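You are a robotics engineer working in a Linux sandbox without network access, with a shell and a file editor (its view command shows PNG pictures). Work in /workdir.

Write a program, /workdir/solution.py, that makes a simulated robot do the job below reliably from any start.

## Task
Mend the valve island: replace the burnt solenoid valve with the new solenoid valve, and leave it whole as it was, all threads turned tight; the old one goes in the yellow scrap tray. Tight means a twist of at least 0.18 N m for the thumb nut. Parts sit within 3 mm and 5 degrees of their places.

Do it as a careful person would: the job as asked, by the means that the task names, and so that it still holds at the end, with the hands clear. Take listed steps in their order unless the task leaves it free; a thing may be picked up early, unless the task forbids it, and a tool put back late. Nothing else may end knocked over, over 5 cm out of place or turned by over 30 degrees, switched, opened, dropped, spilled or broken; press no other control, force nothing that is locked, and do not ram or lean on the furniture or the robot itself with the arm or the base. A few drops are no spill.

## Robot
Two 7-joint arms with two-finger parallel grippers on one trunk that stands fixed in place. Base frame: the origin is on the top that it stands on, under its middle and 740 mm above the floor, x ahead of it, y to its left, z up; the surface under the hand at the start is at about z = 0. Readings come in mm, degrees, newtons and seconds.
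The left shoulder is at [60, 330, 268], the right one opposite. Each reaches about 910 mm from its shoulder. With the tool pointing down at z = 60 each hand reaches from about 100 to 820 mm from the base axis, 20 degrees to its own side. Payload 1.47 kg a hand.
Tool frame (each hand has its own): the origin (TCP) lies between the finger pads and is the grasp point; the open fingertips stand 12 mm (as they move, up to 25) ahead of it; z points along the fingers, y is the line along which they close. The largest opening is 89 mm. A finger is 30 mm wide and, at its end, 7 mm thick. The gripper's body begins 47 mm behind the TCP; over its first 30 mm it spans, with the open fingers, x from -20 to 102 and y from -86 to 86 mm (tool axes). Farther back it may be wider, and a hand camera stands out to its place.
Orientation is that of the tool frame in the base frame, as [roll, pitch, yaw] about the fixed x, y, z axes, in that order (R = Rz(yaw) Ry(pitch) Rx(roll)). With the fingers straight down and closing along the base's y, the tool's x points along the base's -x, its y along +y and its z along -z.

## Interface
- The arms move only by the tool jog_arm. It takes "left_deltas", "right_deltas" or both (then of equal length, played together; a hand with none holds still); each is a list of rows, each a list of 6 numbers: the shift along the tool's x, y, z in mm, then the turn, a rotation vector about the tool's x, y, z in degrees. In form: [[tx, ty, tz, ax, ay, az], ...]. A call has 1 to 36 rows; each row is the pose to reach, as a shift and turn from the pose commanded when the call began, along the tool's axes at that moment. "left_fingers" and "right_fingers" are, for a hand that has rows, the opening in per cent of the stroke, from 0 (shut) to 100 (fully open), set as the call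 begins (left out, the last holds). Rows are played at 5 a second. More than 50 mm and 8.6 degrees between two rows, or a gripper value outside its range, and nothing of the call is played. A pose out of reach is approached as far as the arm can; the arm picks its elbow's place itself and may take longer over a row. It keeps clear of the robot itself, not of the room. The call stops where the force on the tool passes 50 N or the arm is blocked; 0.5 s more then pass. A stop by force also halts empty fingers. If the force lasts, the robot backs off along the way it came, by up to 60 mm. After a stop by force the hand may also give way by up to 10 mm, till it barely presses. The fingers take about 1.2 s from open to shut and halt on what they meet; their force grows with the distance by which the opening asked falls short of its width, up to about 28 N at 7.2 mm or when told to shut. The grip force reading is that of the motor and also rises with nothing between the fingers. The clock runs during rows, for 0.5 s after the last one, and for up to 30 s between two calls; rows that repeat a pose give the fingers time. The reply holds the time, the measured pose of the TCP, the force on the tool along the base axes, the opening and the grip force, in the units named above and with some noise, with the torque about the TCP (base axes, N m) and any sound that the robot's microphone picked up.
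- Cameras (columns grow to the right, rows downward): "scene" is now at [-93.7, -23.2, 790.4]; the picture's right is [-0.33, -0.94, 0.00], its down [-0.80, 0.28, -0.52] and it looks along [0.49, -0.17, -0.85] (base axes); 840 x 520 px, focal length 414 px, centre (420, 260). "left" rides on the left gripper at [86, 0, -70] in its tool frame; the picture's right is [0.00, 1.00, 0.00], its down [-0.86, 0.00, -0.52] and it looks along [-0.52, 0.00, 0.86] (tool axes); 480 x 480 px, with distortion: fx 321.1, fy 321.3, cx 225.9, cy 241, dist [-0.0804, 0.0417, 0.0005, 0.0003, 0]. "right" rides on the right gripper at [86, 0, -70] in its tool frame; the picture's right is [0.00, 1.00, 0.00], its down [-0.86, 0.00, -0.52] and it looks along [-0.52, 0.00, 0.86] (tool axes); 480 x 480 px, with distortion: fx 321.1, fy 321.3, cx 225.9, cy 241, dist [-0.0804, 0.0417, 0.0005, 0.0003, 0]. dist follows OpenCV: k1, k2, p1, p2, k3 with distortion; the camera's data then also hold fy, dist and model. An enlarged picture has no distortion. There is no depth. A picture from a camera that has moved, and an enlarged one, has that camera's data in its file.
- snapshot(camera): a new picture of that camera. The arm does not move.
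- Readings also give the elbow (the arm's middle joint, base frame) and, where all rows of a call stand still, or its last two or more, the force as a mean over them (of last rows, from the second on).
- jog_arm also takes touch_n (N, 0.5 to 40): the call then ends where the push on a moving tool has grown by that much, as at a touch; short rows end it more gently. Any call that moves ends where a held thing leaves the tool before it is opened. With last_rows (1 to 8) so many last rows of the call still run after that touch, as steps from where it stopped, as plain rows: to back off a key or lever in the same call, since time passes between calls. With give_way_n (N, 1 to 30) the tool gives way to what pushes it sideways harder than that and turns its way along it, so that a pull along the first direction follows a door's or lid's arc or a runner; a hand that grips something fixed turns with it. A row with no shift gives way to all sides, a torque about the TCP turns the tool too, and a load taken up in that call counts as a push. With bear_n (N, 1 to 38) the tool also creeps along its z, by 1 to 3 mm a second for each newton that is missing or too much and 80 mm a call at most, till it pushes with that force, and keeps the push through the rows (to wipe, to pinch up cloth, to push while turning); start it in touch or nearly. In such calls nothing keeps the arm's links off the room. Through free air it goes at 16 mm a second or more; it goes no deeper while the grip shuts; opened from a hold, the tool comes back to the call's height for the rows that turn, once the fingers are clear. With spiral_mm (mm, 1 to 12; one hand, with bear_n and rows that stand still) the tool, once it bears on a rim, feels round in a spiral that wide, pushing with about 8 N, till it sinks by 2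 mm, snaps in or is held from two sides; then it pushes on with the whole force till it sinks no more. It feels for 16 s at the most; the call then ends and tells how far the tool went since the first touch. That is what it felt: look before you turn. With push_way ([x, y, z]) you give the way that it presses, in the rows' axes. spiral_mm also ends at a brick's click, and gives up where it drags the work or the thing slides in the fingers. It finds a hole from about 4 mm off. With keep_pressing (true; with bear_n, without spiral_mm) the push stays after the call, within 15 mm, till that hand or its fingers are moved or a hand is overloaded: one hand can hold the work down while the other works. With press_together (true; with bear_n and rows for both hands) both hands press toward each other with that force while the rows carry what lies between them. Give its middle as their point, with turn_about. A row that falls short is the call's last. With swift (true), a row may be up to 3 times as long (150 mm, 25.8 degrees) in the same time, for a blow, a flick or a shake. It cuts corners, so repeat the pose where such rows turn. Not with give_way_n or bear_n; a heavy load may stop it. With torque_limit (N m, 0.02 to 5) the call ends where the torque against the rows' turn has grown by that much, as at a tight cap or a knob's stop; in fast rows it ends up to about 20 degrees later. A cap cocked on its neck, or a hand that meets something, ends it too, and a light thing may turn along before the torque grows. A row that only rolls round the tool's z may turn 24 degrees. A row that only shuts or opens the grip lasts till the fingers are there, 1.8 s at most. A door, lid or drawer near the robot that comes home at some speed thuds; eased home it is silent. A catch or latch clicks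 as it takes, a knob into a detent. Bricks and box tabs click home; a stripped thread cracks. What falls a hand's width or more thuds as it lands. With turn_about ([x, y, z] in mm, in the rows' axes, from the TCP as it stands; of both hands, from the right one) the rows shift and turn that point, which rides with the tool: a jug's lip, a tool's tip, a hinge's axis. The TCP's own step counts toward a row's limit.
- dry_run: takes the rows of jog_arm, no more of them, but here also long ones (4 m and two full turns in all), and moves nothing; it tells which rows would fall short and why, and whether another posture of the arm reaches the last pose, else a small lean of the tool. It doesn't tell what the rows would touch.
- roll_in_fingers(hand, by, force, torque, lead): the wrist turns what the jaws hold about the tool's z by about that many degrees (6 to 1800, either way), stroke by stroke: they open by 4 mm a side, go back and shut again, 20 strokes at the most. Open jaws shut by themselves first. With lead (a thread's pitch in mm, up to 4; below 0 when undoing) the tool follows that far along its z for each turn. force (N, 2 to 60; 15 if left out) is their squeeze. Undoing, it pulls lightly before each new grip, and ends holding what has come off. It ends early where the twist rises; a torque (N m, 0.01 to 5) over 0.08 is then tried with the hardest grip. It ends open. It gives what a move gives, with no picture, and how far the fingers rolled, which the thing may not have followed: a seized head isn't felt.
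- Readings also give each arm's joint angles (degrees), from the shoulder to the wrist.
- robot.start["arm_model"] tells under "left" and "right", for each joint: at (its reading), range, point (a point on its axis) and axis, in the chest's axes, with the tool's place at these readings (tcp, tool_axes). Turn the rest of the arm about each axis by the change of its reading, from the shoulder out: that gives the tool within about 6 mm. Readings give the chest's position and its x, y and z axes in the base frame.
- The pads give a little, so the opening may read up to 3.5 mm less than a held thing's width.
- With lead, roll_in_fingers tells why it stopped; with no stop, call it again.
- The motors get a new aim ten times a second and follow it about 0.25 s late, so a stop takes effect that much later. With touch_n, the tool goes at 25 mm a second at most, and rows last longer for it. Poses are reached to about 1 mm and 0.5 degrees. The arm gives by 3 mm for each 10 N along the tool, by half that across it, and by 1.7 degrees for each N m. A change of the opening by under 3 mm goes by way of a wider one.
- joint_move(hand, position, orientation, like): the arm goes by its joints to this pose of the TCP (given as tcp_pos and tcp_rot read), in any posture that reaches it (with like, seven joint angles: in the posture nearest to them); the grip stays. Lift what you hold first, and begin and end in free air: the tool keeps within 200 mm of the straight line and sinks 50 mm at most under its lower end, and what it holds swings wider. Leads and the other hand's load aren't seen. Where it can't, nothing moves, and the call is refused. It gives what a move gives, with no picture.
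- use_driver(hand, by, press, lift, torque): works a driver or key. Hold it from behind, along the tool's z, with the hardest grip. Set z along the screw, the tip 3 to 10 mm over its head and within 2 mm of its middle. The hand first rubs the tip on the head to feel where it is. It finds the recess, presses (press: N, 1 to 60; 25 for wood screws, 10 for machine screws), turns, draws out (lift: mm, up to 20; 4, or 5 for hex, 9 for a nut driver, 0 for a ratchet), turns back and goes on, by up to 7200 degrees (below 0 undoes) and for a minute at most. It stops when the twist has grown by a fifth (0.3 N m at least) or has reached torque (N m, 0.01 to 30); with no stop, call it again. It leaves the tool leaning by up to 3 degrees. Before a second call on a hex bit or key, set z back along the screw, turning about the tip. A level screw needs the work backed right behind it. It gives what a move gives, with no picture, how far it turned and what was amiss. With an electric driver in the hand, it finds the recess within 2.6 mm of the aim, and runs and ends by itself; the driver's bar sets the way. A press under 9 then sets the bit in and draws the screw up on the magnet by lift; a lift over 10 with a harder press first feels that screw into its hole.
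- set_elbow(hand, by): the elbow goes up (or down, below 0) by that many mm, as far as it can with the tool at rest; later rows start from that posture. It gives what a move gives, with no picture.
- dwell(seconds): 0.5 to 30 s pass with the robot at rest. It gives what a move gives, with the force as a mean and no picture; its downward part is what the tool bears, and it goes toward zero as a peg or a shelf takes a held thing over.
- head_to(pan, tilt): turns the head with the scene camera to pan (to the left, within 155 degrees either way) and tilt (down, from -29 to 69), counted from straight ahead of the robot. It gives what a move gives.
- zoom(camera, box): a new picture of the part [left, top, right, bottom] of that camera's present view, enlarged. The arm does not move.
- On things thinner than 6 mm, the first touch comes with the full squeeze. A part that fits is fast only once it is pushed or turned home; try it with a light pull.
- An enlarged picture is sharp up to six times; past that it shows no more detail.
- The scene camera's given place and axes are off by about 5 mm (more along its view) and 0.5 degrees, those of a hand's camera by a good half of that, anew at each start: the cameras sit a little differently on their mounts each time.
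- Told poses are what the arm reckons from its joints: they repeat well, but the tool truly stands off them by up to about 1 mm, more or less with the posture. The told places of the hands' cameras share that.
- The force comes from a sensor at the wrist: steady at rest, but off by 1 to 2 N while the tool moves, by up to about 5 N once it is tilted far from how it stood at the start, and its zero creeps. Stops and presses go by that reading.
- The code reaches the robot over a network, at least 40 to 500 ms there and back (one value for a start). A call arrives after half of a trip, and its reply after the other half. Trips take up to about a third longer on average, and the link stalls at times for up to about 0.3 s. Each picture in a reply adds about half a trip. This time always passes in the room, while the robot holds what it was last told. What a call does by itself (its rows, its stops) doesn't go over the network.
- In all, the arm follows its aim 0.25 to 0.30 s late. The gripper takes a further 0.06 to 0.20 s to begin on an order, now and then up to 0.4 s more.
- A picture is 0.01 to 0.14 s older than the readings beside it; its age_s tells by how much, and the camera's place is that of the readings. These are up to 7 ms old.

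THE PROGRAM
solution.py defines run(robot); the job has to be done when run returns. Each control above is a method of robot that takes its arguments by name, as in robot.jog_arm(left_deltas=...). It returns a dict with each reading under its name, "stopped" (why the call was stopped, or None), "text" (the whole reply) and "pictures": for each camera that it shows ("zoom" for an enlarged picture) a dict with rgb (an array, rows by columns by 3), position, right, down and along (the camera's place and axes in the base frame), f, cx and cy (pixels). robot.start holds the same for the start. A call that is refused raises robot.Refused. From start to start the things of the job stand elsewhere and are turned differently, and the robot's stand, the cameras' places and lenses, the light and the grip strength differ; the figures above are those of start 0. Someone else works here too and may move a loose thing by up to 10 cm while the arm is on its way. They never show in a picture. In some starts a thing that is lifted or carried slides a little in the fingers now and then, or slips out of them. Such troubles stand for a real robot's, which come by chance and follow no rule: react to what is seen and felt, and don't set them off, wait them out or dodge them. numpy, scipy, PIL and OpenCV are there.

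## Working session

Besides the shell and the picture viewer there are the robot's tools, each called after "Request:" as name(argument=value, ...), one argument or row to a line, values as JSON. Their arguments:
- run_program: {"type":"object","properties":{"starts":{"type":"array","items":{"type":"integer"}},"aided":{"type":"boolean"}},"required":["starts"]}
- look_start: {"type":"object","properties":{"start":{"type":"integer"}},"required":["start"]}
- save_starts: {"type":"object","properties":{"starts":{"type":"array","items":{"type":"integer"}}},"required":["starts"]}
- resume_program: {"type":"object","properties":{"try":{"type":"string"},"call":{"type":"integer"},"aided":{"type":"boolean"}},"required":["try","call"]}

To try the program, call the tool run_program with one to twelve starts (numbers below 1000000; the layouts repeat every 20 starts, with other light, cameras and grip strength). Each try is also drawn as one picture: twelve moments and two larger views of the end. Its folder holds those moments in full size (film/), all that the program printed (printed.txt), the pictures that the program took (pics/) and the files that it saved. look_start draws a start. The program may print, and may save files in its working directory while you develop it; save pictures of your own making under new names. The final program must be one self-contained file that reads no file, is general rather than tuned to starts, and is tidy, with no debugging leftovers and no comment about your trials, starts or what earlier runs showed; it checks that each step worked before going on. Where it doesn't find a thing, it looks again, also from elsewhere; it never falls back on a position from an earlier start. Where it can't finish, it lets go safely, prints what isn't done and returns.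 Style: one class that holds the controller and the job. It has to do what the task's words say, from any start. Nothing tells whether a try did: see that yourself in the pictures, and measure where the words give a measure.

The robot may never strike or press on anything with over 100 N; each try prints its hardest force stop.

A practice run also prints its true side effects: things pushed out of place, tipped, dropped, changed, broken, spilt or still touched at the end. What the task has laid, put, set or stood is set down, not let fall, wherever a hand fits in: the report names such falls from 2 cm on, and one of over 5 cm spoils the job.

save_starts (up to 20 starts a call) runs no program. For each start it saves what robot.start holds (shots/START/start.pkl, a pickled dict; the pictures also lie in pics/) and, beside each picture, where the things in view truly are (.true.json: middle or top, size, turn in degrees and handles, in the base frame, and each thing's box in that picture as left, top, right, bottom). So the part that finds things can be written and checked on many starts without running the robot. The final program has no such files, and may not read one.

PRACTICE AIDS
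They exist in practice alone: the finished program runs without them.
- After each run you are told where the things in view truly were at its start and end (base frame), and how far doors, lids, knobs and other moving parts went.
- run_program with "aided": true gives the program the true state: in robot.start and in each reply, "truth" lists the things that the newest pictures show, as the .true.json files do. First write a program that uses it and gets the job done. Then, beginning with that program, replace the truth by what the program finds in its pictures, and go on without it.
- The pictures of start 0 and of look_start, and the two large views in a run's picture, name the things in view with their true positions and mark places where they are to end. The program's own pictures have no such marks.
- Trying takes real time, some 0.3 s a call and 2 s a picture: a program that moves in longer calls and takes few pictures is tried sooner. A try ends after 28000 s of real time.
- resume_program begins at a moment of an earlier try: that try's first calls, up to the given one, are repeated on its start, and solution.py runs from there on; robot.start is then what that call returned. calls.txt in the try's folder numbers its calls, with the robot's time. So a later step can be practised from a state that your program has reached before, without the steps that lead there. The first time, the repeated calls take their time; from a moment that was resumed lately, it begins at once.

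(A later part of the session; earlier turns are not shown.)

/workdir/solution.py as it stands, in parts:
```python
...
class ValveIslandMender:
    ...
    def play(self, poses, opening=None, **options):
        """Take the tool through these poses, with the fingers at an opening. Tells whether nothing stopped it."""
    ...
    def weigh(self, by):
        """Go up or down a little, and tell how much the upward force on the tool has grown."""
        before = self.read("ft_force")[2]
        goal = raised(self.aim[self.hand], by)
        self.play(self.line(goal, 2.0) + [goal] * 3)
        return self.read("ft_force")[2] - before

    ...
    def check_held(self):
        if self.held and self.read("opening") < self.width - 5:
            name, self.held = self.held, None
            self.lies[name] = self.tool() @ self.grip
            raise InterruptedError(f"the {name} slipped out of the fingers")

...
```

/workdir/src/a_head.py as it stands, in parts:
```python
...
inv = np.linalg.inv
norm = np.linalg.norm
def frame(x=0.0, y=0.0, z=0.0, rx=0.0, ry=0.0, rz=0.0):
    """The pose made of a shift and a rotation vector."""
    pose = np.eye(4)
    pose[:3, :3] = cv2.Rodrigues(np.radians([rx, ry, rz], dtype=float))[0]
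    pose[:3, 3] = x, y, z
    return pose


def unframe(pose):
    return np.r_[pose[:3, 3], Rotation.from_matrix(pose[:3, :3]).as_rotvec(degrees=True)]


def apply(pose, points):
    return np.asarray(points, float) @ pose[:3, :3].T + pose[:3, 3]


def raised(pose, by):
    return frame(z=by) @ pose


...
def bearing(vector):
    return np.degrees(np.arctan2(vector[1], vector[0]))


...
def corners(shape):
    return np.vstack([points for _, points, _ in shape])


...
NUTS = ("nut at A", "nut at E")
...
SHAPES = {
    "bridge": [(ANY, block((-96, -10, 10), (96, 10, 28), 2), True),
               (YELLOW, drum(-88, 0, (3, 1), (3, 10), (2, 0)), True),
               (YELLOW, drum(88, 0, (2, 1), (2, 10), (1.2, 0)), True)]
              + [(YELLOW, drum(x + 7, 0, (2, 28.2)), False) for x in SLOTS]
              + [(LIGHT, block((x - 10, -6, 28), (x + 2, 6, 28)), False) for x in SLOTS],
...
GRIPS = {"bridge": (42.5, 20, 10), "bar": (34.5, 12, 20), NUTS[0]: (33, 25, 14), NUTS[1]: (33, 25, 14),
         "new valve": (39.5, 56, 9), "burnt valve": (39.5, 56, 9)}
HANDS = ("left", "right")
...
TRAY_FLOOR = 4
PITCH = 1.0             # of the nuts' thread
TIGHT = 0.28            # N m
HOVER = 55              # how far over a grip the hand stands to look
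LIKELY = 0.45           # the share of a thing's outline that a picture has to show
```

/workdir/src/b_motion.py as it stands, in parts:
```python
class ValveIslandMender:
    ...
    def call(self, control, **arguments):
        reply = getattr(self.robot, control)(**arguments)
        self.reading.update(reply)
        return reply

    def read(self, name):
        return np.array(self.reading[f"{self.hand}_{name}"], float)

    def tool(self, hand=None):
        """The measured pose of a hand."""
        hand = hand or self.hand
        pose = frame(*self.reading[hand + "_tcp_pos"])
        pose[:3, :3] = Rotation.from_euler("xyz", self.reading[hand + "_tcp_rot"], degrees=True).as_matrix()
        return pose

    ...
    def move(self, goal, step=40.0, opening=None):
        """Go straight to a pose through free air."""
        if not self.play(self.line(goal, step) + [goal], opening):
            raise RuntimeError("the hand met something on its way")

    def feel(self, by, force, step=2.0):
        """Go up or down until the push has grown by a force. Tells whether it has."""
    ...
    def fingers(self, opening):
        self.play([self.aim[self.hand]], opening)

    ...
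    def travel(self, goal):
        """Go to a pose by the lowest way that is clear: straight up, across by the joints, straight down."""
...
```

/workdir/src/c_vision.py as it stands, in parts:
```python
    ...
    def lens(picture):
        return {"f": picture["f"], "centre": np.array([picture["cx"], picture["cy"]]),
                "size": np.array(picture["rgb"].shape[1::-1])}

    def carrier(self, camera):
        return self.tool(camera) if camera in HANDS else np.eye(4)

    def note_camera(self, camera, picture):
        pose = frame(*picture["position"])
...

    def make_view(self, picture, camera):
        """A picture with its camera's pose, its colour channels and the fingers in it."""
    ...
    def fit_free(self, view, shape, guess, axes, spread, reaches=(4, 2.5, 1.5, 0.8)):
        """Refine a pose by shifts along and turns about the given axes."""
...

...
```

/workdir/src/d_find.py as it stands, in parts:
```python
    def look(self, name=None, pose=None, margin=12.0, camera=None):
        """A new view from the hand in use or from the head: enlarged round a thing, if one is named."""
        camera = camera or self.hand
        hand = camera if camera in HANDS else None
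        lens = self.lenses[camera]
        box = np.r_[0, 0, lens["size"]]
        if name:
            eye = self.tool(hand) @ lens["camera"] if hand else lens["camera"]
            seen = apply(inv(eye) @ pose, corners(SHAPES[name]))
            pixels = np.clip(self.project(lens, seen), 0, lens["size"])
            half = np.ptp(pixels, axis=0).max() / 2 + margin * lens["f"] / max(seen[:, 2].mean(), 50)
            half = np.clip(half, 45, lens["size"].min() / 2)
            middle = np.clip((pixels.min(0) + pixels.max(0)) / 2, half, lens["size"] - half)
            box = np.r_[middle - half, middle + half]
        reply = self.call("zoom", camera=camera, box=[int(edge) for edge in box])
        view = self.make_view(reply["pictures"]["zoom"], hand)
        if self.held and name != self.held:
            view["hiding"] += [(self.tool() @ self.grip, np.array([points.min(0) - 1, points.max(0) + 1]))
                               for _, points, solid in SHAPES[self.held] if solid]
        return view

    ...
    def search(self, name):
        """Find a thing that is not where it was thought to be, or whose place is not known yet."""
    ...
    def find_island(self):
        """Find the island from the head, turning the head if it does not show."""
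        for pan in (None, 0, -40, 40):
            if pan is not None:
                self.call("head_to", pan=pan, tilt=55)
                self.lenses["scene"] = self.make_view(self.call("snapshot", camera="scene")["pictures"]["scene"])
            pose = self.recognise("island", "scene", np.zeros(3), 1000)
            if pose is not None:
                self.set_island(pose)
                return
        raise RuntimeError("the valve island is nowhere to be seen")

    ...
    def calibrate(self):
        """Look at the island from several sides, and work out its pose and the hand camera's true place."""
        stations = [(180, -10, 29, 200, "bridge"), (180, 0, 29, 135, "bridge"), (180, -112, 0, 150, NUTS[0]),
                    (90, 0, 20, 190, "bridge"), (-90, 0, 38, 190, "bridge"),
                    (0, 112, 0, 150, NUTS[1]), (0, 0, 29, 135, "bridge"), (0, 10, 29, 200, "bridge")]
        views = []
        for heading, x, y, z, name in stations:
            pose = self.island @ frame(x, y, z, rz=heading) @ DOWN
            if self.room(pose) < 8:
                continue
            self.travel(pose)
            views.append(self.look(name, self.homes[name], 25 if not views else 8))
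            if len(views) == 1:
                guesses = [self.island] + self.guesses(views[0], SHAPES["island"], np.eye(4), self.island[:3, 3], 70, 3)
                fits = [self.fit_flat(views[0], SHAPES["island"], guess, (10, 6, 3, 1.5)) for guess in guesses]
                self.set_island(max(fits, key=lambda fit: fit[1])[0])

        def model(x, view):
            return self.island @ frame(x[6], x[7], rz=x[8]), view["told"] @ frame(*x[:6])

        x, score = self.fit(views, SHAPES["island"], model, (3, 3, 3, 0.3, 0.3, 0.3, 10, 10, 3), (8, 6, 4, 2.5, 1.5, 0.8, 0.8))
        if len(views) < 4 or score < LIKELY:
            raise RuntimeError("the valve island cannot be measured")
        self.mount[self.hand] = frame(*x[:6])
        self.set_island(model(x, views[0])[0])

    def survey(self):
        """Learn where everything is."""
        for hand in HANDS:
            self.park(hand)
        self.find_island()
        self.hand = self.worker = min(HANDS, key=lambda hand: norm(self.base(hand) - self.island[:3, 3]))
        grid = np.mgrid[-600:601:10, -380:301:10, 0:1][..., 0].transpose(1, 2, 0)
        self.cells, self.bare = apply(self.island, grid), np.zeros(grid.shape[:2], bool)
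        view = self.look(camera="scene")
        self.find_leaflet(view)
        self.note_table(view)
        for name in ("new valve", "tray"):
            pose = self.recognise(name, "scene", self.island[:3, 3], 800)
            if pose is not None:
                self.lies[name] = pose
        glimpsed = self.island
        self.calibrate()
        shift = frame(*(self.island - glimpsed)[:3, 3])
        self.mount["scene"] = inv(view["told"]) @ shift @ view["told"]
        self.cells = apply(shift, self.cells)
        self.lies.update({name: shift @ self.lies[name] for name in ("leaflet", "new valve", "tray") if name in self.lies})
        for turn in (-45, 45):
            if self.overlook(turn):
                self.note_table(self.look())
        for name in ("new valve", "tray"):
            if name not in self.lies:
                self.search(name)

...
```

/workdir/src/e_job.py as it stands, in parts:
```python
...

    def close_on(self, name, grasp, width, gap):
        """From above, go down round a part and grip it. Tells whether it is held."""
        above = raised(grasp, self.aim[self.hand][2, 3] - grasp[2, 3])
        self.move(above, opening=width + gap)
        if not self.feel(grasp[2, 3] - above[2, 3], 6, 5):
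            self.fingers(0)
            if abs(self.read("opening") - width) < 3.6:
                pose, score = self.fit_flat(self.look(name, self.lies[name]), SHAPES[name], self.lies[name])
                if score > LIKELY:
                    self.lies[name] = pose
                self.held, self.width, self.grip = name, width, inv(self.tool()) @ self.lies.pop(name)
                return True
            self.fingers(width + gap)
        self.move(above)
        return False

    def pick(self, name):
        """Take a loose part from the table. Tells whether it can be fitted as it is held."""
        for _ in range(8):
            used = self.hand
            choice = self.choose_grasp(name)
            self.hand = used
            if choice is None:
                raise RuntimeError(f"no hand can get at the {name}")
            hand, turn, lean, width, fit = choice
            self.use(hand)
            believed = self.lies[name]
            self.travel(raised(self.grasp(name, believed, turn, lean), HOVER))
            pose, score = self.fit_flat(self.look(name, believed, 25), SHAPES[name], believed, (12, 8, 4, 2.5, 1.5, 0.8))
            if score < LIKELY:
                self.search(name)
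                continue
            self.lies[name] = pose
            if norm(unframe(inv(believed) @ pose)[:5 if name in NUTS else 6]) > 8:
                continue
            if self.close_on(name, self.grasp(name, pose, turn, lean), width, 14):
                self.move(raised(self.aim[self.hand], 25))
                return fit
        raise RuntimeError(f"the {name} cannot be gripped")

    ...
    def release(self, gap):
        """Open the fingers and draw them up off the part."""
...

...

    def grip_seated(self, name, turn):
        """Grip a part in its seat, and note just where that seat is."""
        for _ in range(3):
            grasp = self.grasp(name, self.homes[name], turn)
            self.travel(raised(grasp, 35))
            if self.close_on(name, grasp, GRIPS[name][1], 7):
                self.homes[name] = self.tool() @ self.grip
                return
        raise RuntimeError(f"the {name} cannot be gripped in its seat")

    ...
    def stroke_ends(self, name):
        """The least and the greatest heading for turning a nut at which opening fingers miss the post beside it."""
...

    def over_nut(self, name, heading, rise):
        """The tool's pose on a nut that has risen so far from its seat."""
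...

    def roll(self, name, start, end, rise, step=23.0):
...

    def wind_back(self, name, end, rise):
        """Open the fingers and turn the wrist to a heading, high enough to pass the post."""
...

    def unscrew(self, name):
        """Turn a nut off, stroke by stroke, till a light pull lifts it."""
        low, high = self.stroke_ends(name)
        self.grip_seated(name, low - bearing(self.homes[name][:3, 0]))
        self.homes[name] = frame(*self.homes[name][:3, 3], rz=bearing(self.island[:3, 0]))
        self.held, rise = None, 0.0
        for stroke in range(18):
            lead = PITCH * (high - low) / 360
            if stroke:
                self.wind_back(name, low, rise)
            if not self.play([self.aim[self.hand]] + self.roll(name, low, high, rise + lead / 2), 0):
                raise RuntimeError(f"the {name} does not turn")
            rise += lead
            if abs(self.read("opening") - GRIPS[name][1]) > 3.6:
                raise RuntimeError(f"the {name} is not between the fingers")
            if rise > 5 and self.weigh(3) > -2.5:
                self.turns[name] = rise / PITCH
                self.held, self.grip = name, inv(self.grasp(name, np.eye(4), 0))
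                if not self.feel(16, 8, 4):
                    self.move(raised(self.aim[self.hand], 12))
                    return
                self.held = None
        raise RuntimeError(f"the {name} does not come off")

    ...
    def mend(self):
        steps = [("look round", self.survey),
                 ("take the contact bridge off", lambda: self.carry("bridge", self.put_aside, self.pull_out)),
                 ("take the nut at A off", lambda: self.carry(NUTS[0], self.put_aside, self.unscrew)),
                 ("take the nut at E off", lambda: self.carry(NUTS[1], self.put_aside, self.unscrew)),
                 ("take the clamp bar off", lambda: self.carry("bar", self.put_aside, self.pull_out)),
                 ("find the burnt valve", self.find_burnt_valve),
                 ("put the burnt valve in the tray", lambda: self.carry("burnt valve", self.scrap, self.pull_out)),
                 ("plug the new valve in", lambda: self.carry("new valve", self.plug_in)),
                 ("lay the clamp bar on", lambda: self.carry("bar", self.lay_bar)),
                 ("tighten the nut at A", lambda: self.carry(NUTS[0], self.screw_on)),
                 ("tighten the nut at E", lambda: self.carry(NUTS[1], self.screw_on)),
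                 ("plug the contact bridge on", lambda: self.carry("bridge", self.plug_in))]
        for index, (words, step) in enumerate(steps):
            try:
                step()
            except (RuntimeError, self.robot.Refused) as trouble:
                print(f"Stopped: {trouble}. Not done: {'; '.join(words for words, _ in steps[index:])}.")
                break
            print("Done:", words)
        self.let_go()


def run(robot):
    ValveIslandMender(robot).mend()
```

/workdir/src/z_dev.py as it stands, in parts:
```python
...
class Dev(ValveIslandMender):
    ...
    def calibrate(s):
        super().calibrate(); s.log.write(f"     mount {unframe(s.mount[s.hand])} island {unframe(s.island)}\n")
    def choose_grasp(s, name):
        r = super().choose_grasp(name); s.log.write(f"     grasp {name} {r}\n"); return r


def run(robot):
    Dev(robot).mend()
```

```bash
cd /workdir && cat > tmp/ed.py <<'EOF'
def sub(f,a,b):
    f='/workdir/src/'+f; s=open(f).read(); assert s.count(a)==1,(f,a,s.count(a)); open(f,'w').write(s.replace(a,b))
def redef(f,name,new):
    import re
    f='/workdir/src/'+f; s=open(f).read()
    m=re.search(r'^(    @staticmethod\n)?    def '+name+r'\(.*?(?=^    def |^    @|^    # ---|^def |\Z)',s,re.S|re.M); assert m,name
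    open(f,'w').write(s[:m.start()]+(new.strip('\n')+'\n\n' if new else '')+s[m.end():])
EOF
python3 - <<'EOF'
exec(open('tmp/ed.py').read())
sub('d_find.py','''        hand = camera if camera in HANDS else None
''','')
sub('d_find.py','''            eye = self.tool(hand) @ lens["camera"] if hand else lens["camera"]
            seen = apply(inv(eye) @ pose, corners(SHAPES[name]))
''','''            seen = apply(inv(self.carrier(camera) @ self.mount[camera]) @ pose, corners(SHAPES[name]))
''')
sub('d_find.py','''reply["pictures"]["zoom"], hand)''','''reply["pictures"]["zoom"], camera)''')
sub('d_find.py','''                self.lenses["scene"] = self.make_view(self.call("snapshot", camera="scene")["pictures"]["scene"])
''','''                self.note_camera("scene", self.call("snapshot", camera="scene")["pictures"]["scene"])
''')
sub('d_find.py','''view["told"] @ frame(*x[:6])''','''view["camera"] @ frame(*x[:6])''')
sub('d_find.py','''self.mount[self.hand] = frame(*x[:6])''','''self.mount[self.hand] = self.mount[self.hand] @ frame(*x[:6])''')
sub('d_find.py','''inv(view["told"]) @ shift @ view["told"]''','''shift @ self.mount["scene"]''')

redef('e_job.py','close_on','''
    def close_on(self, name, turn, lean, width, gap):
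        """From above, go down round a part and grip it. Tells whether it is held."""
        grasp = self.grasp(name, self.lies[name], turn, lean)
        above = raised(grasp, self.aim[self.hand][2, 3] - grasp[2, 3])
        self.move(above, opening=width + gap)
        if not self.feel(grasp[2, 3] - above[2, 3], 6, 5):
            self.fingers(0)
            if abs(self.read("opening") - width) < 3.6:
                self.hold(name, width, self.tool() @ inv(grasp) @ self.lies[name], self.lies[name])
                return True
            self.fingers(width + gap)
        self.move(above)
        return False

    def hold(self, name, width, centred, pose):
        """Note a part as held. The fingers centre it, but along their faces it stays where it was."""
        to_tool = inv(self.tool())
        offset = unframe(to_tool @ pose @ inv(to_tool @ centred)) * [1, 0, 1, 0, 1, 0]
        self.held, self.width, self.grip = name, width, frame(*offset) @ to_tool @ centred
        self.lies.pop(name, None)
        self.seems = self.sight()
''')
redef('e_job.py','regard','''
    def sight(self):
        """The held part's pose in the tool's frame, as a new picture shows it."""
        believed = self.tool() @ self.grip
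        view = self.look(self.held, believed, 15)
        fits = [self.fit_free(view, SHAPES[self.held], believed, self.tool() @ frame(z=18), spread, reaches)
                for spread, reaches in (((0.5, 0.001, 1, 0.001, 0.7, 0.001), (2.5, 1.5, 0.8)),
                                        ((2, 0.001, 4, 0.001, 4, 0.001), (12, 8, 4, 2.5, 1.5, 0.8)))]
        return inv(self.tool()) @ fits[int(fits[1][1] > fits[0][1] + 0.1)][0]

    def slide(self, first, second):
        """How far the held part is seen to move between two poses in the tool's frame."""
        rays = [apply(inv(self.mount[self.hand]) @ pose, corners(SHAPES[self.held])) for pose in (first, second)]
        return np.median(norm(np.cross(*rays), axis=1) / norm(rays[0], axis=1))

    def regard(self):
        """Look at the held part, and allow for it if it has slid in the fingers."""
        seems = self.sight()
        if self.slide(self.seems, seems) > 0.7:
            self.grip, self.seems = seems @ inv(self.seems) @ self.grip, seems
''')
sub('e_job.py','''            if self.close_on(name, self.grasp(name, pose, turn, lean), width, 14):
                self.move(raised(self.aim[self.hand], 25))
                return fit
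''','''            if self.close_on(name, turn, lean, width, 14):
                if self.slide(self.grip, self.seems) < 2:
                    self.move(raised(self.aim[self.hand], 25))
                    return fit
                self.grip = self.seems
                self.release(14)
''')
redef('e_job.py','grip_seated','''
    def grip_seated(self, name, turn):
        for _ in range(3):
            self.travel(raised(self.grasp(name, self.lies[name], turn), 35))
            if self.close_on(name, turn, 0, GRIPS[name][1], 7):
                return
        raise RuntimeError(f"the {name} cannot be gripped in its seat")
''')
sub('e_job.py','''        self.homes[name] = frame(*self.homes[name][:3, 3], rz=bearing(self.island[:3, 0]))
''','')
sub('e_job.py','''                self.turns[name] = rise / PITCH
''','')
EOF
grep -n "def unscrew" -A75 src/e_job.py | head -60
```

```text
261:    def unscrew(self, name):
262-        """Turn a nut off, stroke by stroke, till a light pull lifts it."""
263-        low, high = self.stroke_ends(name)
264-        self.grip_seated(name, low - bearing(self.homes[name][:3, 0]))
265-        self.held, rise = None, 0.0
266-        for stroke in range(18):
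267-            lead = PITCH * (high - low) / 360
268-            if stroke:
269-                self.wind_back(name, low, rise)
270-            if not self.play([self.aim[self.hand]] + self.roll(name, low, high, rise + lead / 2), 0):
271-                raise RuntimeError(f"the {name} does not turn")
272-            rise += lead
273-            if abs(self.read("opening") - GRIPS[name][1]) > 3.6:
274-                raise RuntimeError(f"the {name} is not between the fingers")
275-            if rise > 5 and self.weigh(3) > -2.5:
276-                self.held, self.grip = name, inv(self.grasp(name, np.eye(4), 0))
277-                if not self.feel(16, 8, 4):
278-                    self.move(raised(self.aim[self.hand], 12))
279-                    return
280-                self.held = None
281-        raise RuntimeError(f"the {name} does not come off")
282-
283-    def screw_on(self):
284-        """Set the held nut on its stud and turn it down till it is tight."""
285-        name = self.held
286-        low, high = self.stroke_ends(name)
287-        self.grip = self.grip @ frame(rz=bearing(inv(self.grip)[:3, 0]))
288-        self.enter(frame(*self.homes[name][:3, 3], rz=high), 5)
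289-        rise = self.tool()[2, 3] - self.over_nut(name, 0, 0)[2, 3] - 1.2
290-        self.held, self.lies[name], limit = None, self.homes[name], None
291-        for stroke in range(26):
292-            if stroke:
293-                self.wind_back(name, high, rise)
294-            if limit is None:
295-                rise = max(0.0, rise - PITCH * (high - low) / 360)
296-                if not self.play([self.aim[self.hand]] + self.roll(name, high, low, rise + 0.3), 0, torque_limit=0.1):
297-                    limit = TIGHT
298-            elif self.play([self.aim[self.hand]] + self.roll(name, high, high - 100, rise, 3.0), 0, torque_limit=limit):
299-                limit = max(0.22, limit - 0.015)
300-            else:
301-                print(f"{name}: twist {abs(self.read('ft_torque')[2]):.2f} N m")
302-                self.wind_back(name, bearing(self.aim[self.hand][:3, 0]), HOVER / 2)
303-                return
304-        raise RuntimeError(f"the {name} does not get tight")
305-
306-    # ------------------------------------------------------------------ the job
307-
308-    def let_go(self):
309-        """Set down what is held, if that can be done, and draw the open hand up."""
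310-        try:
311-            if self.held:
312-                self.put_aside()
313-        except (RuntimeError, InterruptedError) as trouble:
314-            print(trouble)
315-        self.held = None
316-        self.fingers(min(89.0, self.read("opening") + 8))
317-        self.play(self.line(raised(self.aim[self.hand], max(0.0, 220 - self.aim[self.hand][2, 3]))))
318-
319-    def mend(self):
320-        steps = [("look round", self.survey),
```

```bash
cd /workdir && python3 - <<'EOF'
exec(open('tmp/ed.py').read())
sub('e_job.py','''self.hold(name, width, self.tool() @ inv(grasp) @ self.lies[name], self.lies[name])''','''self.hold(name, width, grasp, self.lies.pop(name))''')
redef('e_job.py','hold','''
    def hold(self, name, width, grasp, pose):
        """Note a part as held. The fingers centre it, but along their faces it stays where it was."""
        offset = unframe(inv(self.tool()) @ grasp) * [1, 0, 1, 0, 1, 0]
        self.held, self.width, self.grip = name, width, frame(*offset) @ inv(grasp) @ pose
        self.seems = self.sight()
''')
sub('a_head.py','''PITCH = 1.0             # of the nuts' thread
''','''PITCH = 1.0             # of the nuts' thread
THREAD = 5.7            # how far a nut rises before it is off its thread
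''')
redef('e_job.py','unscrew','''
    def unscrew(self, name):
        """Turn a nut off, stroke by stroke, till a light pull lifts it."""
        low, high = self.stroke_ends(name)
        self.grip_seated(name, low - bearing(self.homes[name][:3, 0]))
        self.held, rise = None, 0.0
        for stroke in range(18):
            if stroke:
                self.wind_back(name, low, rise)
            rise = min(THREAD, rise + PITCH * (high - low) / 360)
            if not self.play([self.aim[self.hand]] + self.roll(name, low, high, rise), 0):
                raise RuntimeError(f"the {name} does not turn")
            if abs(self.read("opening") - GRIPS[name][1]) > 3.6:
                raise RuntimeError(f"the {name} is not between the fingers")
            if rise == THREAD and self.weigh(3) > -2.5 and not self.feel(16, 8, 4):
                self.hold(name, GRIPS[name][1], self.tool(), self.tool() @ inv(self.grasp(name, np.eye(4), 0)))
                self.check_held()
                return self.move(raised(self.aim[self.hand], 12))
        raise RuntimeError(f"the {name} does not come off")
''')
s=open('src/z_dev.py').read()
s=s.replace('''def run(robot):
    Dev(robot).mend()''','''    def regard(s):
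        g = s.grip; e = s.seems; super().regard()
        s.log.write(f"     regard {s.held} {'SLID ' + str(unframe(s.grip @ inv(g))) if s.grip is not g else 'still'}\\n")
    def hold(s, *a):
        super().hold(*a); s.log.write(f"     hold {s.held} grip{unframe(s.grip)[:3]} slide {s.slide(s.grip, s.seems):.2f}\\n")
    SKIP = 0
    def steps(s):
        def wrapped(i, step):
            def go():
                state = {k: v for k, v in s.__dict__.items() if k not in ("robot", "log", "last_pic", "reading")}
                state["start"] = {k: v for k, v in s.robot.start.items() if k not in ("pictures", "truth")}
                pickle.dump(state, open(f"state{i}.pkl", "wb")); s.log.write(f"STEP {i} after call {s.n}\\n")
                step()
            return go
        return [(w, wrapped(i, f)) for i, (w, f) in enumerate(super().steps())][s.SKIP:]
    def resume(s, blob, skip):
        import base64, zlib
        state = pickle.loads(zlib.decompress(base64.b64decode(blob)))
        class Proxy:
            def __getattr__(p, k, r=s.robot): return getattr(r, k)
        s.robot = Proxy(); s.robot.start = state.pop("start"); s.__dict__.update(state); s.SKIP = skip


RESUME = None


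def run(robot):
    if RESUME:
        robot.start.setdefault("pictures", {})
    d = Dev(robot)
    if RESUME:
        d.resume(*RESUME)
    d.mend()''').replace('''f"     mount {unframe(s.mount[s.hand])} island {unframe(s.island)}\\n")
    def choose''','''f"     mount {unframe(s.mount[s.hand])} island {unframe(s.island)}\\n")
    def choose''').replace("{r}\\n\"); return r\n\n\n","{r}\\n\"); return r\n")
open('src/z_dev.py','w').write(s)
s=open('src/e_job.py').read()
a=s.index('    def mend(self):'); b=s.index('        for index, (words, step) in enumerate(steps):')
body=s[a:b].replace('    def mend(self):\n        steps = [','    def steps(self):\n        return [').replace('\n                 (','\n                (')
s=s[:a]+body+'\n    def mend(self):\n        steps = self.steps()\n'+s[b:]
open('src/e_job.py','w').write(s)
EOF
cat > build.sh <<'EOF'
#!/bin/bash
# build.sh | build.sh dev [expfile] | build.sh resume RUN STEP [expfile]
cd /workdir
cat src/[a-y]_*.py > solution.py
if [ "$1" = dev ]; then cat src/z_dev.py $2 >> solution.py; fi
if [ "$1" = resume ]; then cat src/z_dev.py $4 >> solution.py
python3 -c "
import base64,zlib
print('RESUME = (%r, $3)' % base64.b64encode(zlib.compress(open('runs/$2/state$3.pkl','rb').read())).decode())" >> solution.py; grep "^STEP $3 " runs/$2/log.txt; fi
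python3 -m py_compile solution.py && rm -rf __pycache__; wc -l solution.py
EOF
cat > tmp/exp1.py <<'EOF'

class Dev(Dev):
    def tell(s, name, words, pic=False):
        if pic: s.look(name, s.homes[name])
        t = min((t for t in s.reading["truth"] if t["name"] == "thumb nut"), key=lambda t: norm(np.array(t["centre"][:2]) - s.homes[name][:2, 3]))
        s.log.write(f"EXP {words}: hand {bearing(s.tool()[:3,0]):.1f} aim {bearing(s.aim[s.hand][:3,0]):.1f} nut {t['yaw']} Tz {s.read('ft_torque')[2]} op {s.read('opening')}\n")
    def exp(s, name):
        low, high = s.stroke_ends(name)
        s.grip_seated(name, low - bearing(s.homes[name][:3, 0])); s.held = None
        s.tell(name, "start", True)
        s.play(s.roll(name, low, low + 30, 0, 2), 0, torque_limit=1); s.tell(name, "undo30")
        s.play(s.roll(name, low + 30, low + 150, 0), 0); s.tell(name, "undo"); s.tell(name, "undo pic", True)
        s.wind_back(name, high, 0)
        r = s.play([s.aim[s.hand]] + s.roll(name, high, low, 0), 0, torque_limit=0.1); s.tell(name, f"fast {r}", True)
        for k, h in enumerate((high, high - 10, high - 20)):
            s.wind_back(name, h, 0); s.tell(name, "open", True)
            r = s.play([s.aim[s.hand]] + s.roll(name, h, h - 100, 0, 3), 0, torque_limit=0.25); s.tell(name, f"slow {r}", True)
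            if k == 2:
                h = bearing(s.aim[s.hand][:3, 0])
                for i in range(10):
                    h -= 1.5; s.play([s.over_nut(name, h, 0)] * 5); s.tell(name, "inch", i % 3 == 0)
                    if i % 3 == 0:
                        for j in range(2): s.call("dwell", seconds=1); s.tell(name, "   dwell")
        s.wind_back(name, bearing(s.aim[s.hand][:3, 0]), 25); s.tell(name, "end", True)
    def steps(s):
        return super().steps()[:2] + [("exp", lambda: s.exp(NUTS[0])), ("exp", lambda: s.exp(NUTS[1]))]
EOF
./build.sh dev tmp/exp1.py; tail -32 src/z_dev.py | head -12
```

```text
1222 solution.py
        g = s.grip; e = s.seems; super().regard()
        s.log.write(f"     regard {s.held} {'SLID ' + str(unframe(s.grip @ inv(g))) if s.grip is not g else 'still'}\n")
    def hold(s, *a):
        super().hold(*a); s.log.write(f"     hold {s.held} grip{unframe(s.grip)[:3]} slide {s.slide(s.grip, s.seems):.2f}\n")
    SKIP = 0
    def steps(s):
        def wrapped(i, step):
            def go():
                state = {k: v for k, v in s.__dict__.items() if k not in ("robot", "log", "last_pic", "reading")}
                state["start"] = {k: v for k, v in s.robot.start.items() if k not in ("pictures", "truth")}
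                pickle.dump(state, open(f"state{i}.pkl", "wb")); s.log.write(f"STEP {i} after call {s.n}\n")
                step()
```

Request:
run_program(
  starts=[0],
  aided=true,
)

```text
start 0: the program ran to its end; ended at 214 s after 140 calls; force stops 0; side effects: none; picture: runs/017_start0/film.png
truly, at the start (base frame, mm): clamp bar middle [310.0, -143.0, 69.0], turned -45.0 degrees; solenoid valve middle [273.0, -89.0, 50.0], turned -45.0 degrees; solenoid valve middle [296.0, -112.0, 50.0], turned -45.0 degrees; solenoid valve middle [318.0, -134.0, 50.0], turned -45.0 degrees; new solenoid valve middle [271.0, 51.0, 25.0], turned -10.0 degrees; solenoid valve middle [363.0, -180.0, 50.0], turned -45.0 degrees; thumb nut middle [231.0, -64.0, 72.0], turned -45.0 degrees; thumb nut middle [389.0, -222.0, 72.0], turned -45.0 degrees; contact bridge middle [330.0, -122.0, 78.0], turned -45.0 degrees; burnt solenoid valve middle [341.0, -157.0, 50.0], turned -45.0 degrees; yellow scrap tray top [537.0, -340.0, 4.0], turned -45.0 degrees; leaflet middle [485.0, 79.0, 133.0], turned -44.0 degrees; scrap tray middle [537.0, -340.0, 15.0], turned -45.0 degrees; valve holder middle [134.0, 64.0, 8.0], turned -45.0 degrees
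truly, at the end (base frame, mm): clamp bar middle [310.0, -143.0, 69.0], turned -45.0 degrees; solenoid valve middle [273.0, -89.0, 50.0], turned -45.0 degrees; solenoid valve middle [296.0, -112.0, 50.0], turned -45.0 degrees; solenoid valve middle [318.0, -134.0, 50.0], turned -45.0 degrees; new solenoid valve middle [271.0, 51.0, 25.0], turned -10.0 degrees; solenoid valve middle [363.0, -180.0, 50.0], turned -45.0 degrees; thumb nut middle [231.0, -64.0, 72.0], turned -76.0 degrees; thumb nut middle [389.0, -222.0, 72.0], turned -77.0 degrees; contact bridge middle [267.0, -212.0, 14.0], turned -45.0 degrees; burnt solenoid valve middle [341.0, -157.0, 50.0], turned -45.0 degrees; yellow scrap tray top [537.0, -340.0, 4.0], turned -45.0 degrees; scrap tray middle [537.0, -340.0, 15.0], turned -45.0 degrees; leaflet middle [485.0, 79.0, 133.0], turned -44.0 degrees; valve holder middle [134.0, 64.0, 8.0], turned -45.0 degrees
Done: look round
Done: take the contact bridge off
Done: exp
Done: exp
```

```bash
cd /workdir && grep -E "EXP|hold|regard |mount" runs/017_start0/log.txt | cut -c1-110
```

```text
     mount [ 84.62  -0.25 -69.28 -24.69 -24.54  87.97] island [ 309.65 -142.6     0.      0.      0.    -45.04
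#32 go/pull_out/grip_seated/close_on/hold/hold/sight/look right [0, 0, 480, 480]
     hold bridge grip[ 0.13 -0.   42.5 ] slide 0.25
     regard bridge still
     regard bridge still
#47 exp/grip_seated/close_on/hold/hold/sight/look right [154, 230, 299, 375]
     hold nut at A grip[-0.2  0.  32.8] slide 0.16
EXP start: hand -78.8 aim -78.6 nut -45.0 Tz 0.0 op 25.5
EXP undo30: hand -48.7 aim -48.6 nut -15.0 Tz -0.01 op 25.5
EXP undo: hand 71.2 aim 71.4 nut 105.0 Tz 0.02 op 25.5
EXP undo pic: hand 71.2 aim 71.4 nut 105.0 Tz 0.02 op 25.5
#53 t80 exp r {'torque_limit': 0.1, 'fingers': 0} [-112.1   -0.6   96.5] h78.8 t0.1 F[ 0.3 -1.7  1.3] Tz-0.05 
EXP fast False: hand 33.8 aim 33.8 nut -43.0 Tz -0.05 op 25.2
EXP open: hand -166.4 aim -166.6 nut -43.0 Tz 0.0 op 32.5
#57 t89 exp r {'torque_limit': 0.25, 'fingers': 0} [-111.5    0.    97. ] h-143.6 t0.1 F[-0.1  0.1  0.1] Tz-0.
EXP slow False: hand 171.4 aim 171.4 nut -65.0 Tz -0.06 op 25.5
EXP open: hand -176.6 aim -176.6 nut -65.0 Tz 0.0 op 32.5
#61 t93 exp r {'torque_limit': 0.25, 'fingers': 0} [-111.8   -0.2   97. ] h-133.4 t0.2 F[-0.1 -0.2 -0.4] Tz-0.
EXP slow False: hand -178.4 aim -178.4 nut -66.0 Tz -0.15 op 24.1
EXP open: hand 173.7 aim 173.4 nut -66.0 Tz -0.01 op 32.5
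#65 t98 exp r {'torque_limit': 0.25, 'fingers': 0} [-111.8   -0.3   96.9] h-141.9 t0.3 F[ 0.5  0.4 -0.3] Tz0.0
EXP slow False: hand 173.1 aim 173.1 nut -69.0 Tz 0.01 op 24.9
EXP inch: hand 172.0 aim 171.6 nut -70.0 Tz 0.24 op 24.9
EXP    dwell: hand 171.8 aim 171.6 nut -70.0 Tz 0.11 op 24.9
EXP    dwell: hand 171.8 aim 171.6 nut -70.0 Tz 0.11 op 24.9
EXP inch: hand 170.3 aim 170.1 nut -72.0 Tz 0.17 op 24.9
EXP inch: hand 169.1 aim 168.6 nut -73.0 Tz 0.13 op 24.9
EXP inch: hand 167.3 aim 167.1 nut -73.0 Tz 0.23 op 24.9
EXP    dwell: hand 167.2 aim 167.1 nut -73.0 Tz 0.08 op 24.9
EXP    dwell: hand 167.2 aim 167.1 nut -74.0 Tz 0.16 op 24.9
EXP inch: hand 166.1 aim 165.6 nut -74.0 Tz 0.29 op 25.2
EXP inch: hand 164.3 aim 164.1 nut -75.0 Tz 0.19 op 25.2
EXP inch: hand 163.0 aim 162.6 nut -75.0 Tz 0.24 op 25.2
EXP    dwell: hand 162.9 aim 162.6 nut -75.0 Tz 0.14 op 25.2
EXP    dwell: hand 162.9 aim 162.6 nut -75.0 Tz 0.15 op 25.2
EXP inch: hand 161.2 aim 161.1 nut -76.0 Tz 0.23 op 25.2
EXP inch: hand 160.0 aim 159.6 nut -76.0 Tz 0.25 op 25.5
EXP inch: hand 158.4 aim 158.1 nut -76.0 Tz 0.25 op 25.5
EXP    dwell: hand 158.2 aim 158.1 nut -76.0 Tz 0.16 op 25.5
EXP    dwell: hand 158.2 aim 158.1 nut -76.0 Tz 0.17 op 25.5
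EXP end: hand 158.2 aim 158.1 nut -76.0 Tz 0.01 op 32.8
#95 exp/grip_seated/close_on/hold/hold/sight/look right [154, 230, 299, 375]
     hold nut at E grip[ 0.1  0.  32.7] slide 0.19
EXP start: hand -117.7 aim -117.8 nut -45.0 Tz 0.02 op 24.9
EXP undo30: hand -88.0 aim -87.8 nut -19.0 Tz -0.03 op 24.1
EXP undo: hand 32.5 aim 32.2 nut 101.0 Tz -0.02 op 24.1
EXP undo pic: hand 32.5 aim 32.2 nut 101.0 Tz -0.02 op 24.1
#101 t158 exp r {'torque_limit': 0.1, 'fingers': 0} [111.8   0.1  96.7] h10.6 t0.0 F[-0.6  0.1  0.4] Tz-0.11 o
EXP fast False: hand -34.4 aim -34.4 nut -57.0 Tz -0.11 op 24.1
EXP open: hand 128.1 aim 128.2 nut -57.0 Tz 0.0 op 32.5
#105 t165 exp r {'torque_limit': 0.25, 'fingers': 0} [112.   -0.1  97.3] h165.7 t0.1 F[-0.1  0.1  0.3] Tz-0.13
EXP slow False: hand 120.7 aim 120.7 nut -65.0 Tz -0.13 op 25.5
EXP open: hand 118.3 aim 118.2 nut -65.0 Tz 0.0 op 31.9
#109 t170 exp r {'torque_limit': 0.25, 'fingers': 0} [111.7  -0.1  97. ] h161.7 t0.1 F[-0.3  0.1  0.3] Tz-0.19
EXP slow False: hand 116.7 aim 116.7 nut -63.0 Tz -0.19 op 26.1
EXP open: hand 108.8 aim 108.2 nut -63.0 Tz -0.01 op 31.9
#113 t176 exp r {'torque_limit': 0.25, 'fingers': 0} [111.6  -0.   97.2] h136.9 t0.2 F[-0.1 -0.  -0.3] Tz-0.12
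EXP slow False: hand 91.9 aim 91.9 nut -66.0 Tz -0.12 op 24.1
EXP inch: hand 91.3 aim 90.4 nut -66.0 Tz 0.11 op 24.1
EXP    dwell: hand 91.2 aim 90.4 nut -66.0 Tz 0.03 op 24.1
EXP    dwell: hand 91.2 aim 90.4 nut -66.0 Tz 0.11 op 24.1
EXP inch: hand 89.9 aim 88.9 nut -67.0 Tz 0.18 op 24.1
EXP inch: hand 88.4 aim 87.4 nut -68.0 Tz 0.21 op 24.1
EXP inch: hand 86.8 aim 85.9 nut -69.0 Tz 0.1 op 24.1
EXP    dwell: hand 86.7 aim 85.9 nut -70.0 Tz 0.19 op 24.1
EXP    dwell: hand 86.7 aim 85.9 nut -70.0 Tz 0.05 op 24.1
EXP inch: hand 85.3 aim 84.4 nut -71.0 Tz 0.14 op 24.4
EXP inch: hand 84.0 aim 82.9 nut -72.0 Tz 0.19 op 24.4
EXP inch: hand 82.3 aim 81.4 nut -73.0 Tz 0.15 op 24.4
EXP    dwell: hand 82.2 aim 81.4 nut -73.0 Tz 0.08 op 24.4
EXP    dwell: hand 82.1 aim 81.4 nut -74.0 Tz 0.03 op 24.4
EXP inch: hand 81.0 aim 79.9 nut -74.0 Tz 0.32 op 24.4
EXP inch: hand 79.4 aim 78.4 nut -76.0 Tz 0.22 op 24.4
EXP inch: hand 78.0 aim 76.9 nut -76.0 Tz 0.29 op 24.4
EXP    dwell: hand 77.9 aim 76.9 nut -76.0 Tz 0.12 op 24.4
EXP    dwell: hand 77.9 aim 76.9 nut -77.0 Tz 0.06 op 24.4
EXP end: hand 77.3 aim 76.9 nut -77.0 Tz -0.01 op 32.5
```

```bash
cd /workdir && cat > tmp/exp1.py <<'EOF'

class Dev(Dev):
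    def tell(s, name, words, pic=False):
        if pic: s.look(name, s.homes[name])
        t = min((t for t in s.reading["truth"] if t["name"] == "thumb nut"), key=lambda t: norm(np.array(t["centre"][:2]) - s.homes[name][:2, 3]))
        s.log.write(f"EXP {words}: hand {bearing(s.tool()[:3,0]):.1f} aim {bearing(s.aim[s.hand][:3,0]):.1f} nut {t['yaw']} Tz {s.read('ft_torque')[2]} op {s.read('opening')} grip {s.read('grip_force')}\n")
    def exp(s, name, mode):
        low, high = s.stroke_ends(name)
        s.grip_seated(name, low - bearing(s.homes[name][:3, 0])); s.held = None
        s.play(s.roll(name, low, low + 60, 0), 0); s.tell(name, "undo")
        s.wind_back(name, high - 60, 1)
        if mode == 0:
            for tq in (0.1, 0.18, 0.25, 0.35, 0.5):
                r = s.call("roll_in_fingers", hand=s.hand, by=120, torque=tq, lead=1); s.aim[s.hand] = s.tool()
                s.tell(name, f"roll {tq} " + " | ".join(l for l in r["text"].split("\n") if l and not l.startswith(("left_", "right_", "clock", "chest", "head", "truth"))))
        else:
            s.wind_back(name, high, 0); h = high; s.fingers(0)
            for i in range(40):
                s.play(s.roll(name, h, h - 4, 0, 1.01)[1:]); h -= 4; s.tell(name, "inch")
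            s.wind_back(name, high, 0); h = high; s.fingers(0)
            for i in range(14):
                s.play(s.roll(name, h - 60, h - 56, 0, 1.01)[1:]) if i else (s.wind_back(name, high - 60, 0), s.fingers(0)); h += 4 * (i > 0); s.tell(name, "back")
        s.wind_back(name, bearing(s.aim[s.hand][:3, 0]), 25); s.tell(name, "end", True)
    def steps(s):
        return [("exp", lambda: s.exp(NUTS[0], 0)), ("exp", lambda: s.exp(NUTS[1], 1))]
EOF
sed -i 's/^    def steps(s):\n        return \[("exp"//' tmp/exp1.py; grep STEP runs/017_start0/log.txt; sed -n 40,46p runs/017_start0/calls.txt; ls runs/017_start0/state*
```

```text
STEP 0 after call 0
STEP 1 after call 27
40 55.9 s jog_arm
41 57.2 s jog_arm
42 58.6 s jog_arm
43 60.8 s joint_move
44 62.0 s jog_arm
45 64.5 s jog_arm
46 66.0 s jog_arm
runs/017_start0/state0.pkl
runs/017_start0/state1.pkl
```

```bash
cd /workdir && sed -i 's/        return \[("exp"/        return super().steps()[:1] + [("exp"/' tmp/exp1.py && ./build.sh resume 017_start0 1 tmp/exp1.py
```

```text
STEP 1 after call 27
1222 solution.py
```

Request:
resume_program(
  try="017_start0",
  call=27,
  aided=true,
)

```text
start 0: the program ran to its end; ended at 249 s after 99 calls; force stops 0; side effects: none; picture: runs/018_start0/film.png
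truly, at the start (base frame, mm): clamp bar middle [310.0, -143.0, 69.0], turned -45.0 degrees; solenoid valve middle [273.0, -89.0, 50.0], turned -45.0 degrees; solenoid valve middle [296.0, -112.0, 50.0], turned -45.0 degrees; solenoid valve middle [318.0, -134.0, 50.0], turned -45.0 degrees; new solenoid valve middle [271.0, 51.0, 25.0], turned -10.0 degrees; solenoid valve middle [363.0, -180.0, 50.0], turned -45.0 degrees; thumb nut middle [231.0, -64.0, 72.0], turned -45.0 degrees; thumb nut middle [389.0, -222.0, 72.0], turned -45.0 degrees; contact bridge middle [330.0, -122.0, 78.0], turned -45.0 degrees; burnt solenoid valve middle [341.0, -157.0, 50.0], turned -45.0 degrees; yellow scrap tray top [537.0, -340.0, 4.0], turned -45.0 degrees; leaflet middle [485.0, 79.0, 133.0], turned -44.0 degrees; scrap tray middle [537.0, -340.0, 15.0], turned -45.0 degrees; valve holder middle [134.0, 64.0, 8.0], turned -45.0 degrees
truly, at the end (base frame, mm): clamp bar middle [310.0, -143.0, 69.0], turned -45.0 degrees; solenoid valve middle [273.0, -89.0, 50.0], turned -45.0 degrees; solenoid valve middle [296.0, -112.0, 50.0], turned -45.0 degrees; solenoid valve middle [318.0, -134.0, 50.0], turned -45.0 degrees; new solenoid valve middle [271.0, 51.0, 25.0], turned -10.0 degrees; solenoid valve middle [363.0, -180.0, 50.0], turned -45.0 degrees; thumb nut middle [231.0, -64.0, 72.0], turned -77.0 degrees; thumb nut middle [389.0, -222.0, 72.0], turned -40.0 degrees; contact bridge middle [267.0, -212.0, 14.0], turned -45.0 degrees; burnt solenoid valve middle [341.0, -157.0, 50.0], turned -45.0 degrees; yellow scrap tray top [537.0, -340.0, 4.0], turned -45.0 degrees; scrap tray middle [537.0, -340.0, 15.0], turned -45.0 degrees; leaflet middle [485.0, 79.0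, 133.0], turned -44.0 degrees; valve holder middle [134.0, 64.0, 8.0], turned -45.0 degrees
Done: take the contact bridge off
Done: exp
Done: exp
```

```bash
cd /workdir && R=$(ls -d runs/* | tail -1); echo $R; grep -E "^EXP" $R/log.txt | sed 's/EXP inch: hand//; s/EXP back: hand/B/' | cut -c1-330
```

```text
runs/018_start0
EXP undo: hand -18.0 aim -18.6 nut 15.0 Tz -0.02 op 25.2 grip 27.7
EXP roll 0.1 fingers rolled: 62.0 | strokes: 3 | stopped: the twist at the wrist rose to the torque asked for: hand 55.6 aim 55.6 nut -57.0 Tz 0.0 op 37.1 grip 0.1
EXP roll 0.18 fingers rolled: 1.0 | strokes: 2 | stopped: the twist at the wrist rose to the torque asked for: hand 51.1 aim 51.1 nut -62.0 Tz 0.0 op 37.1 grip 0.1
EXP roll 0.25 fingers rolled: 1.0 | strokes: 2 | stopped: the twist at the wrist rose to the torque asked for: hand 44.5 aim 44.5 nut -69.0 Tz 0.0 op 37.1 grip 0.1
EXP roll 0.35 fingers rolled: 1.0 | strokes: 2 | stopped: the twist at the wrist rose to the torque asked for: hand 35.9 aim 35.9 nut -76.0 Tz 0.0 op 37.1 grip 0.1
EXP roll 0.5 fingers rolled: 120.0 | strokes: 2: hand -84.1 aim -84.1 nut -77.0 Tz 0.0 op 36.8 grip 0.1
EXP end: hand -84.1 aim -84.1 nut -77.0 Tz -0.01 op 31.9 grip 0.1
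EXP undo: hand -57.7 aim -57.8 nut 11.0 Tz -0.03 op 24.1 grip 27.9
 124.3 aim 124.2 nut 11.0 Tz 0.02 op 24.1 grip 28.2
 120.2 aim 120.2 nut 7.0 Tz 0.03 op 24.1 grip 27.8
 116.4 aim 116.2 nut 3.0 Tz 0.02 op 24.1 grip 28.0
 112.1 aim 112.2 nut -1.0 Tz 0.01 op 24.1 grip 27.8
 108.3 aim 108.2 nut -5.0 Tz 0.01 op 24.1 grip 27.4
 104.5 aim 104.2 nut -9.0 Tz 0.01 op 24.1 grip 27.6
 100.4 aim 100.2 nut -13.0 Tz 0.01 op 24.1 grip 28.1
 96.2 aim 96.2 nut -17.0 Tz 0.01 op 24.1 grip 27.3
 92.2 aim 92.2 nut -21.0 Tz -0.01 op 24.1 grip 27.2
 88.4 aim 88.2 nut -25.0 Tz 0.0 op 24.1 grip 28.4
 84.4 aim 84.2 nut -29.0 Tz 0.0 op 24.1 grip 28.0
 80.2 aim 80.2 nut -33.0 Tz 0.02 op 24.1 grip 28.2
 76.5 aim 76.2 nut -37.0 Tz 0.03 op 24.1 grip 27.9
 72.4 aim 72.2 nut -41.0 Tz 0.03 op 24.1 grip 27.6
 68.6 aim 68.2 nut -45.0 Tz 0.06 op 24.1 grip 28.4
 64.5 aim 64.2 nut -49.0 Tz 0.05 op 24.1 grip 27.8
 60.2 aim 60.2 nut -53.0 Tz 0.08 op 24.1 grip 27.7
 56.3 aim 56.2 nut -57.0 Tz 0.11 op 24.1 grip 27.8
 52.5 aim 52.2 nut -60.0 Tz 0.15 op 24.1 grip 28.1
 48.6 aim 48.2 nut -64.0 Tz 0.14 op 24.1 grip 27.5
 44.7 aim 44.2 nut -67.0 Tz 0.26 op 24.1 grip 27.7
 40.9 aim 40.2 nut -70.0 Tz 0.38 op 24.4 grip 28.3
 36.9 aim 36.2 nut -74.0 Tz 0.34 op 24.4 grip 28.1
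 32.9 aim 32.2 nut -76.0 Tz 0.47 op 24.4 grip 28.0
 29.1 aim 28.2 nut -77.0 Tz 0.37 op 24.9 grip 28.1
 24.6 aim 24.2 nut -77.0 Tz 0.23 op 25.2 grip 28.3
 20.6 aim 20.2 nut -77.0 Tz 0.3 op 25.5 grip 28.1
 16.5 aim 16.2 nut -78.0 Tz 0.28 op 26.1 grip 28.3
 12.5 aim 12.2 nut -78.0 Tz 0.23 op 26.1 grip 28.3
 8.8 aim 8.2 nut -78.0 Tz 0.2 op 26.1 grip 28.0
 4.5 aim 4.2 nut -78.0 Tz 0.15 op 25.5 grip 27.6
 0.2 aim 0.2 nut -78.0 Tz 0.0 op 25.2 grip 27.9
 -3.7 aim -3.8 nut -78.0 Tz 0.02 op 24.9 grip 28.5
 -8.0 aim -7.8 nut -78.0 Tz -0.05 op 24.4 grip 27.4
 -11.3 aim -11.8 nut -78.0 Tz 0.24 op 24.1 grip 27.9
 -15.1 aim -15.8 nut -79.0 Tz 0.46 op 24.4 grip 27.4
 -19.1 aim -19.8 nut -79.0 Tz 0.35 op 25.2 grip 27.8
 -23.2 aim -23.8 nut -80.0 Tz 0.33 op 25.5 grip 27.8
 -27.4 aim -27.8 nut -80.0 Tz 0.27 op 25.5 grip 27.7
 -31.2 aim -31.8 nut -80.0 Tz 0.26 op 26.1 grip 27.6
B 68.4 aim 68.2 nut -80.0 Tz 0.09 op 25.2 grip 28.1
B 72.2 aim 72.2 nut -80.0 Tz 0.0 op 24.9 grip 27.9
B 76.0 aim 76.2 nut -80.0 Tz -0.1 op 24.1 grip 27.8
B 79.6 aim 80.2 nut -80.0 Tz -0.38 op 24.4 grip 28.3
B 83.5 aim 84.2 nut -77.0 Tz -0.38 op 24.4 grip 27.9
B 87.7 aim 88.2 nut -73.0 Tz -0.26 op 24.4 grip 28.1
B 91.7 aim 92.2 nut -69.0 Tz -0.23 op 24.4 grip 27.7
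B 95.9 aim 96.2 nut -65.0 Tz -0.16 op 24.4 grip 27.7
B 99.8 aim 100.2 nut -61.0 Tz -0.09 op 24.4 grip 28.3
B 104.0 aim 104.2 nut -57.0 Tz -0.14 op 24.4 grip 27.9
B 108.1 aim 108.2 nut -52.0 Tz -0.1 op 24.4 grip 28.0
B 112.1 aim 112.2 nut -48.0 Tz -0.06 op 24.4 grip 27.4
B 116.2 aim 116.2 nut -44.0 Tz -0.05 op 24.4 grip 27.6
B 120.3 aim 120.2 nut -40.0 Tz -0.04 op 24.4 grip 27.7
EXP end: hand 120.3 aim 120.2 nut -40.0 Tz -0.01 op 32.5 grip 0.0
```

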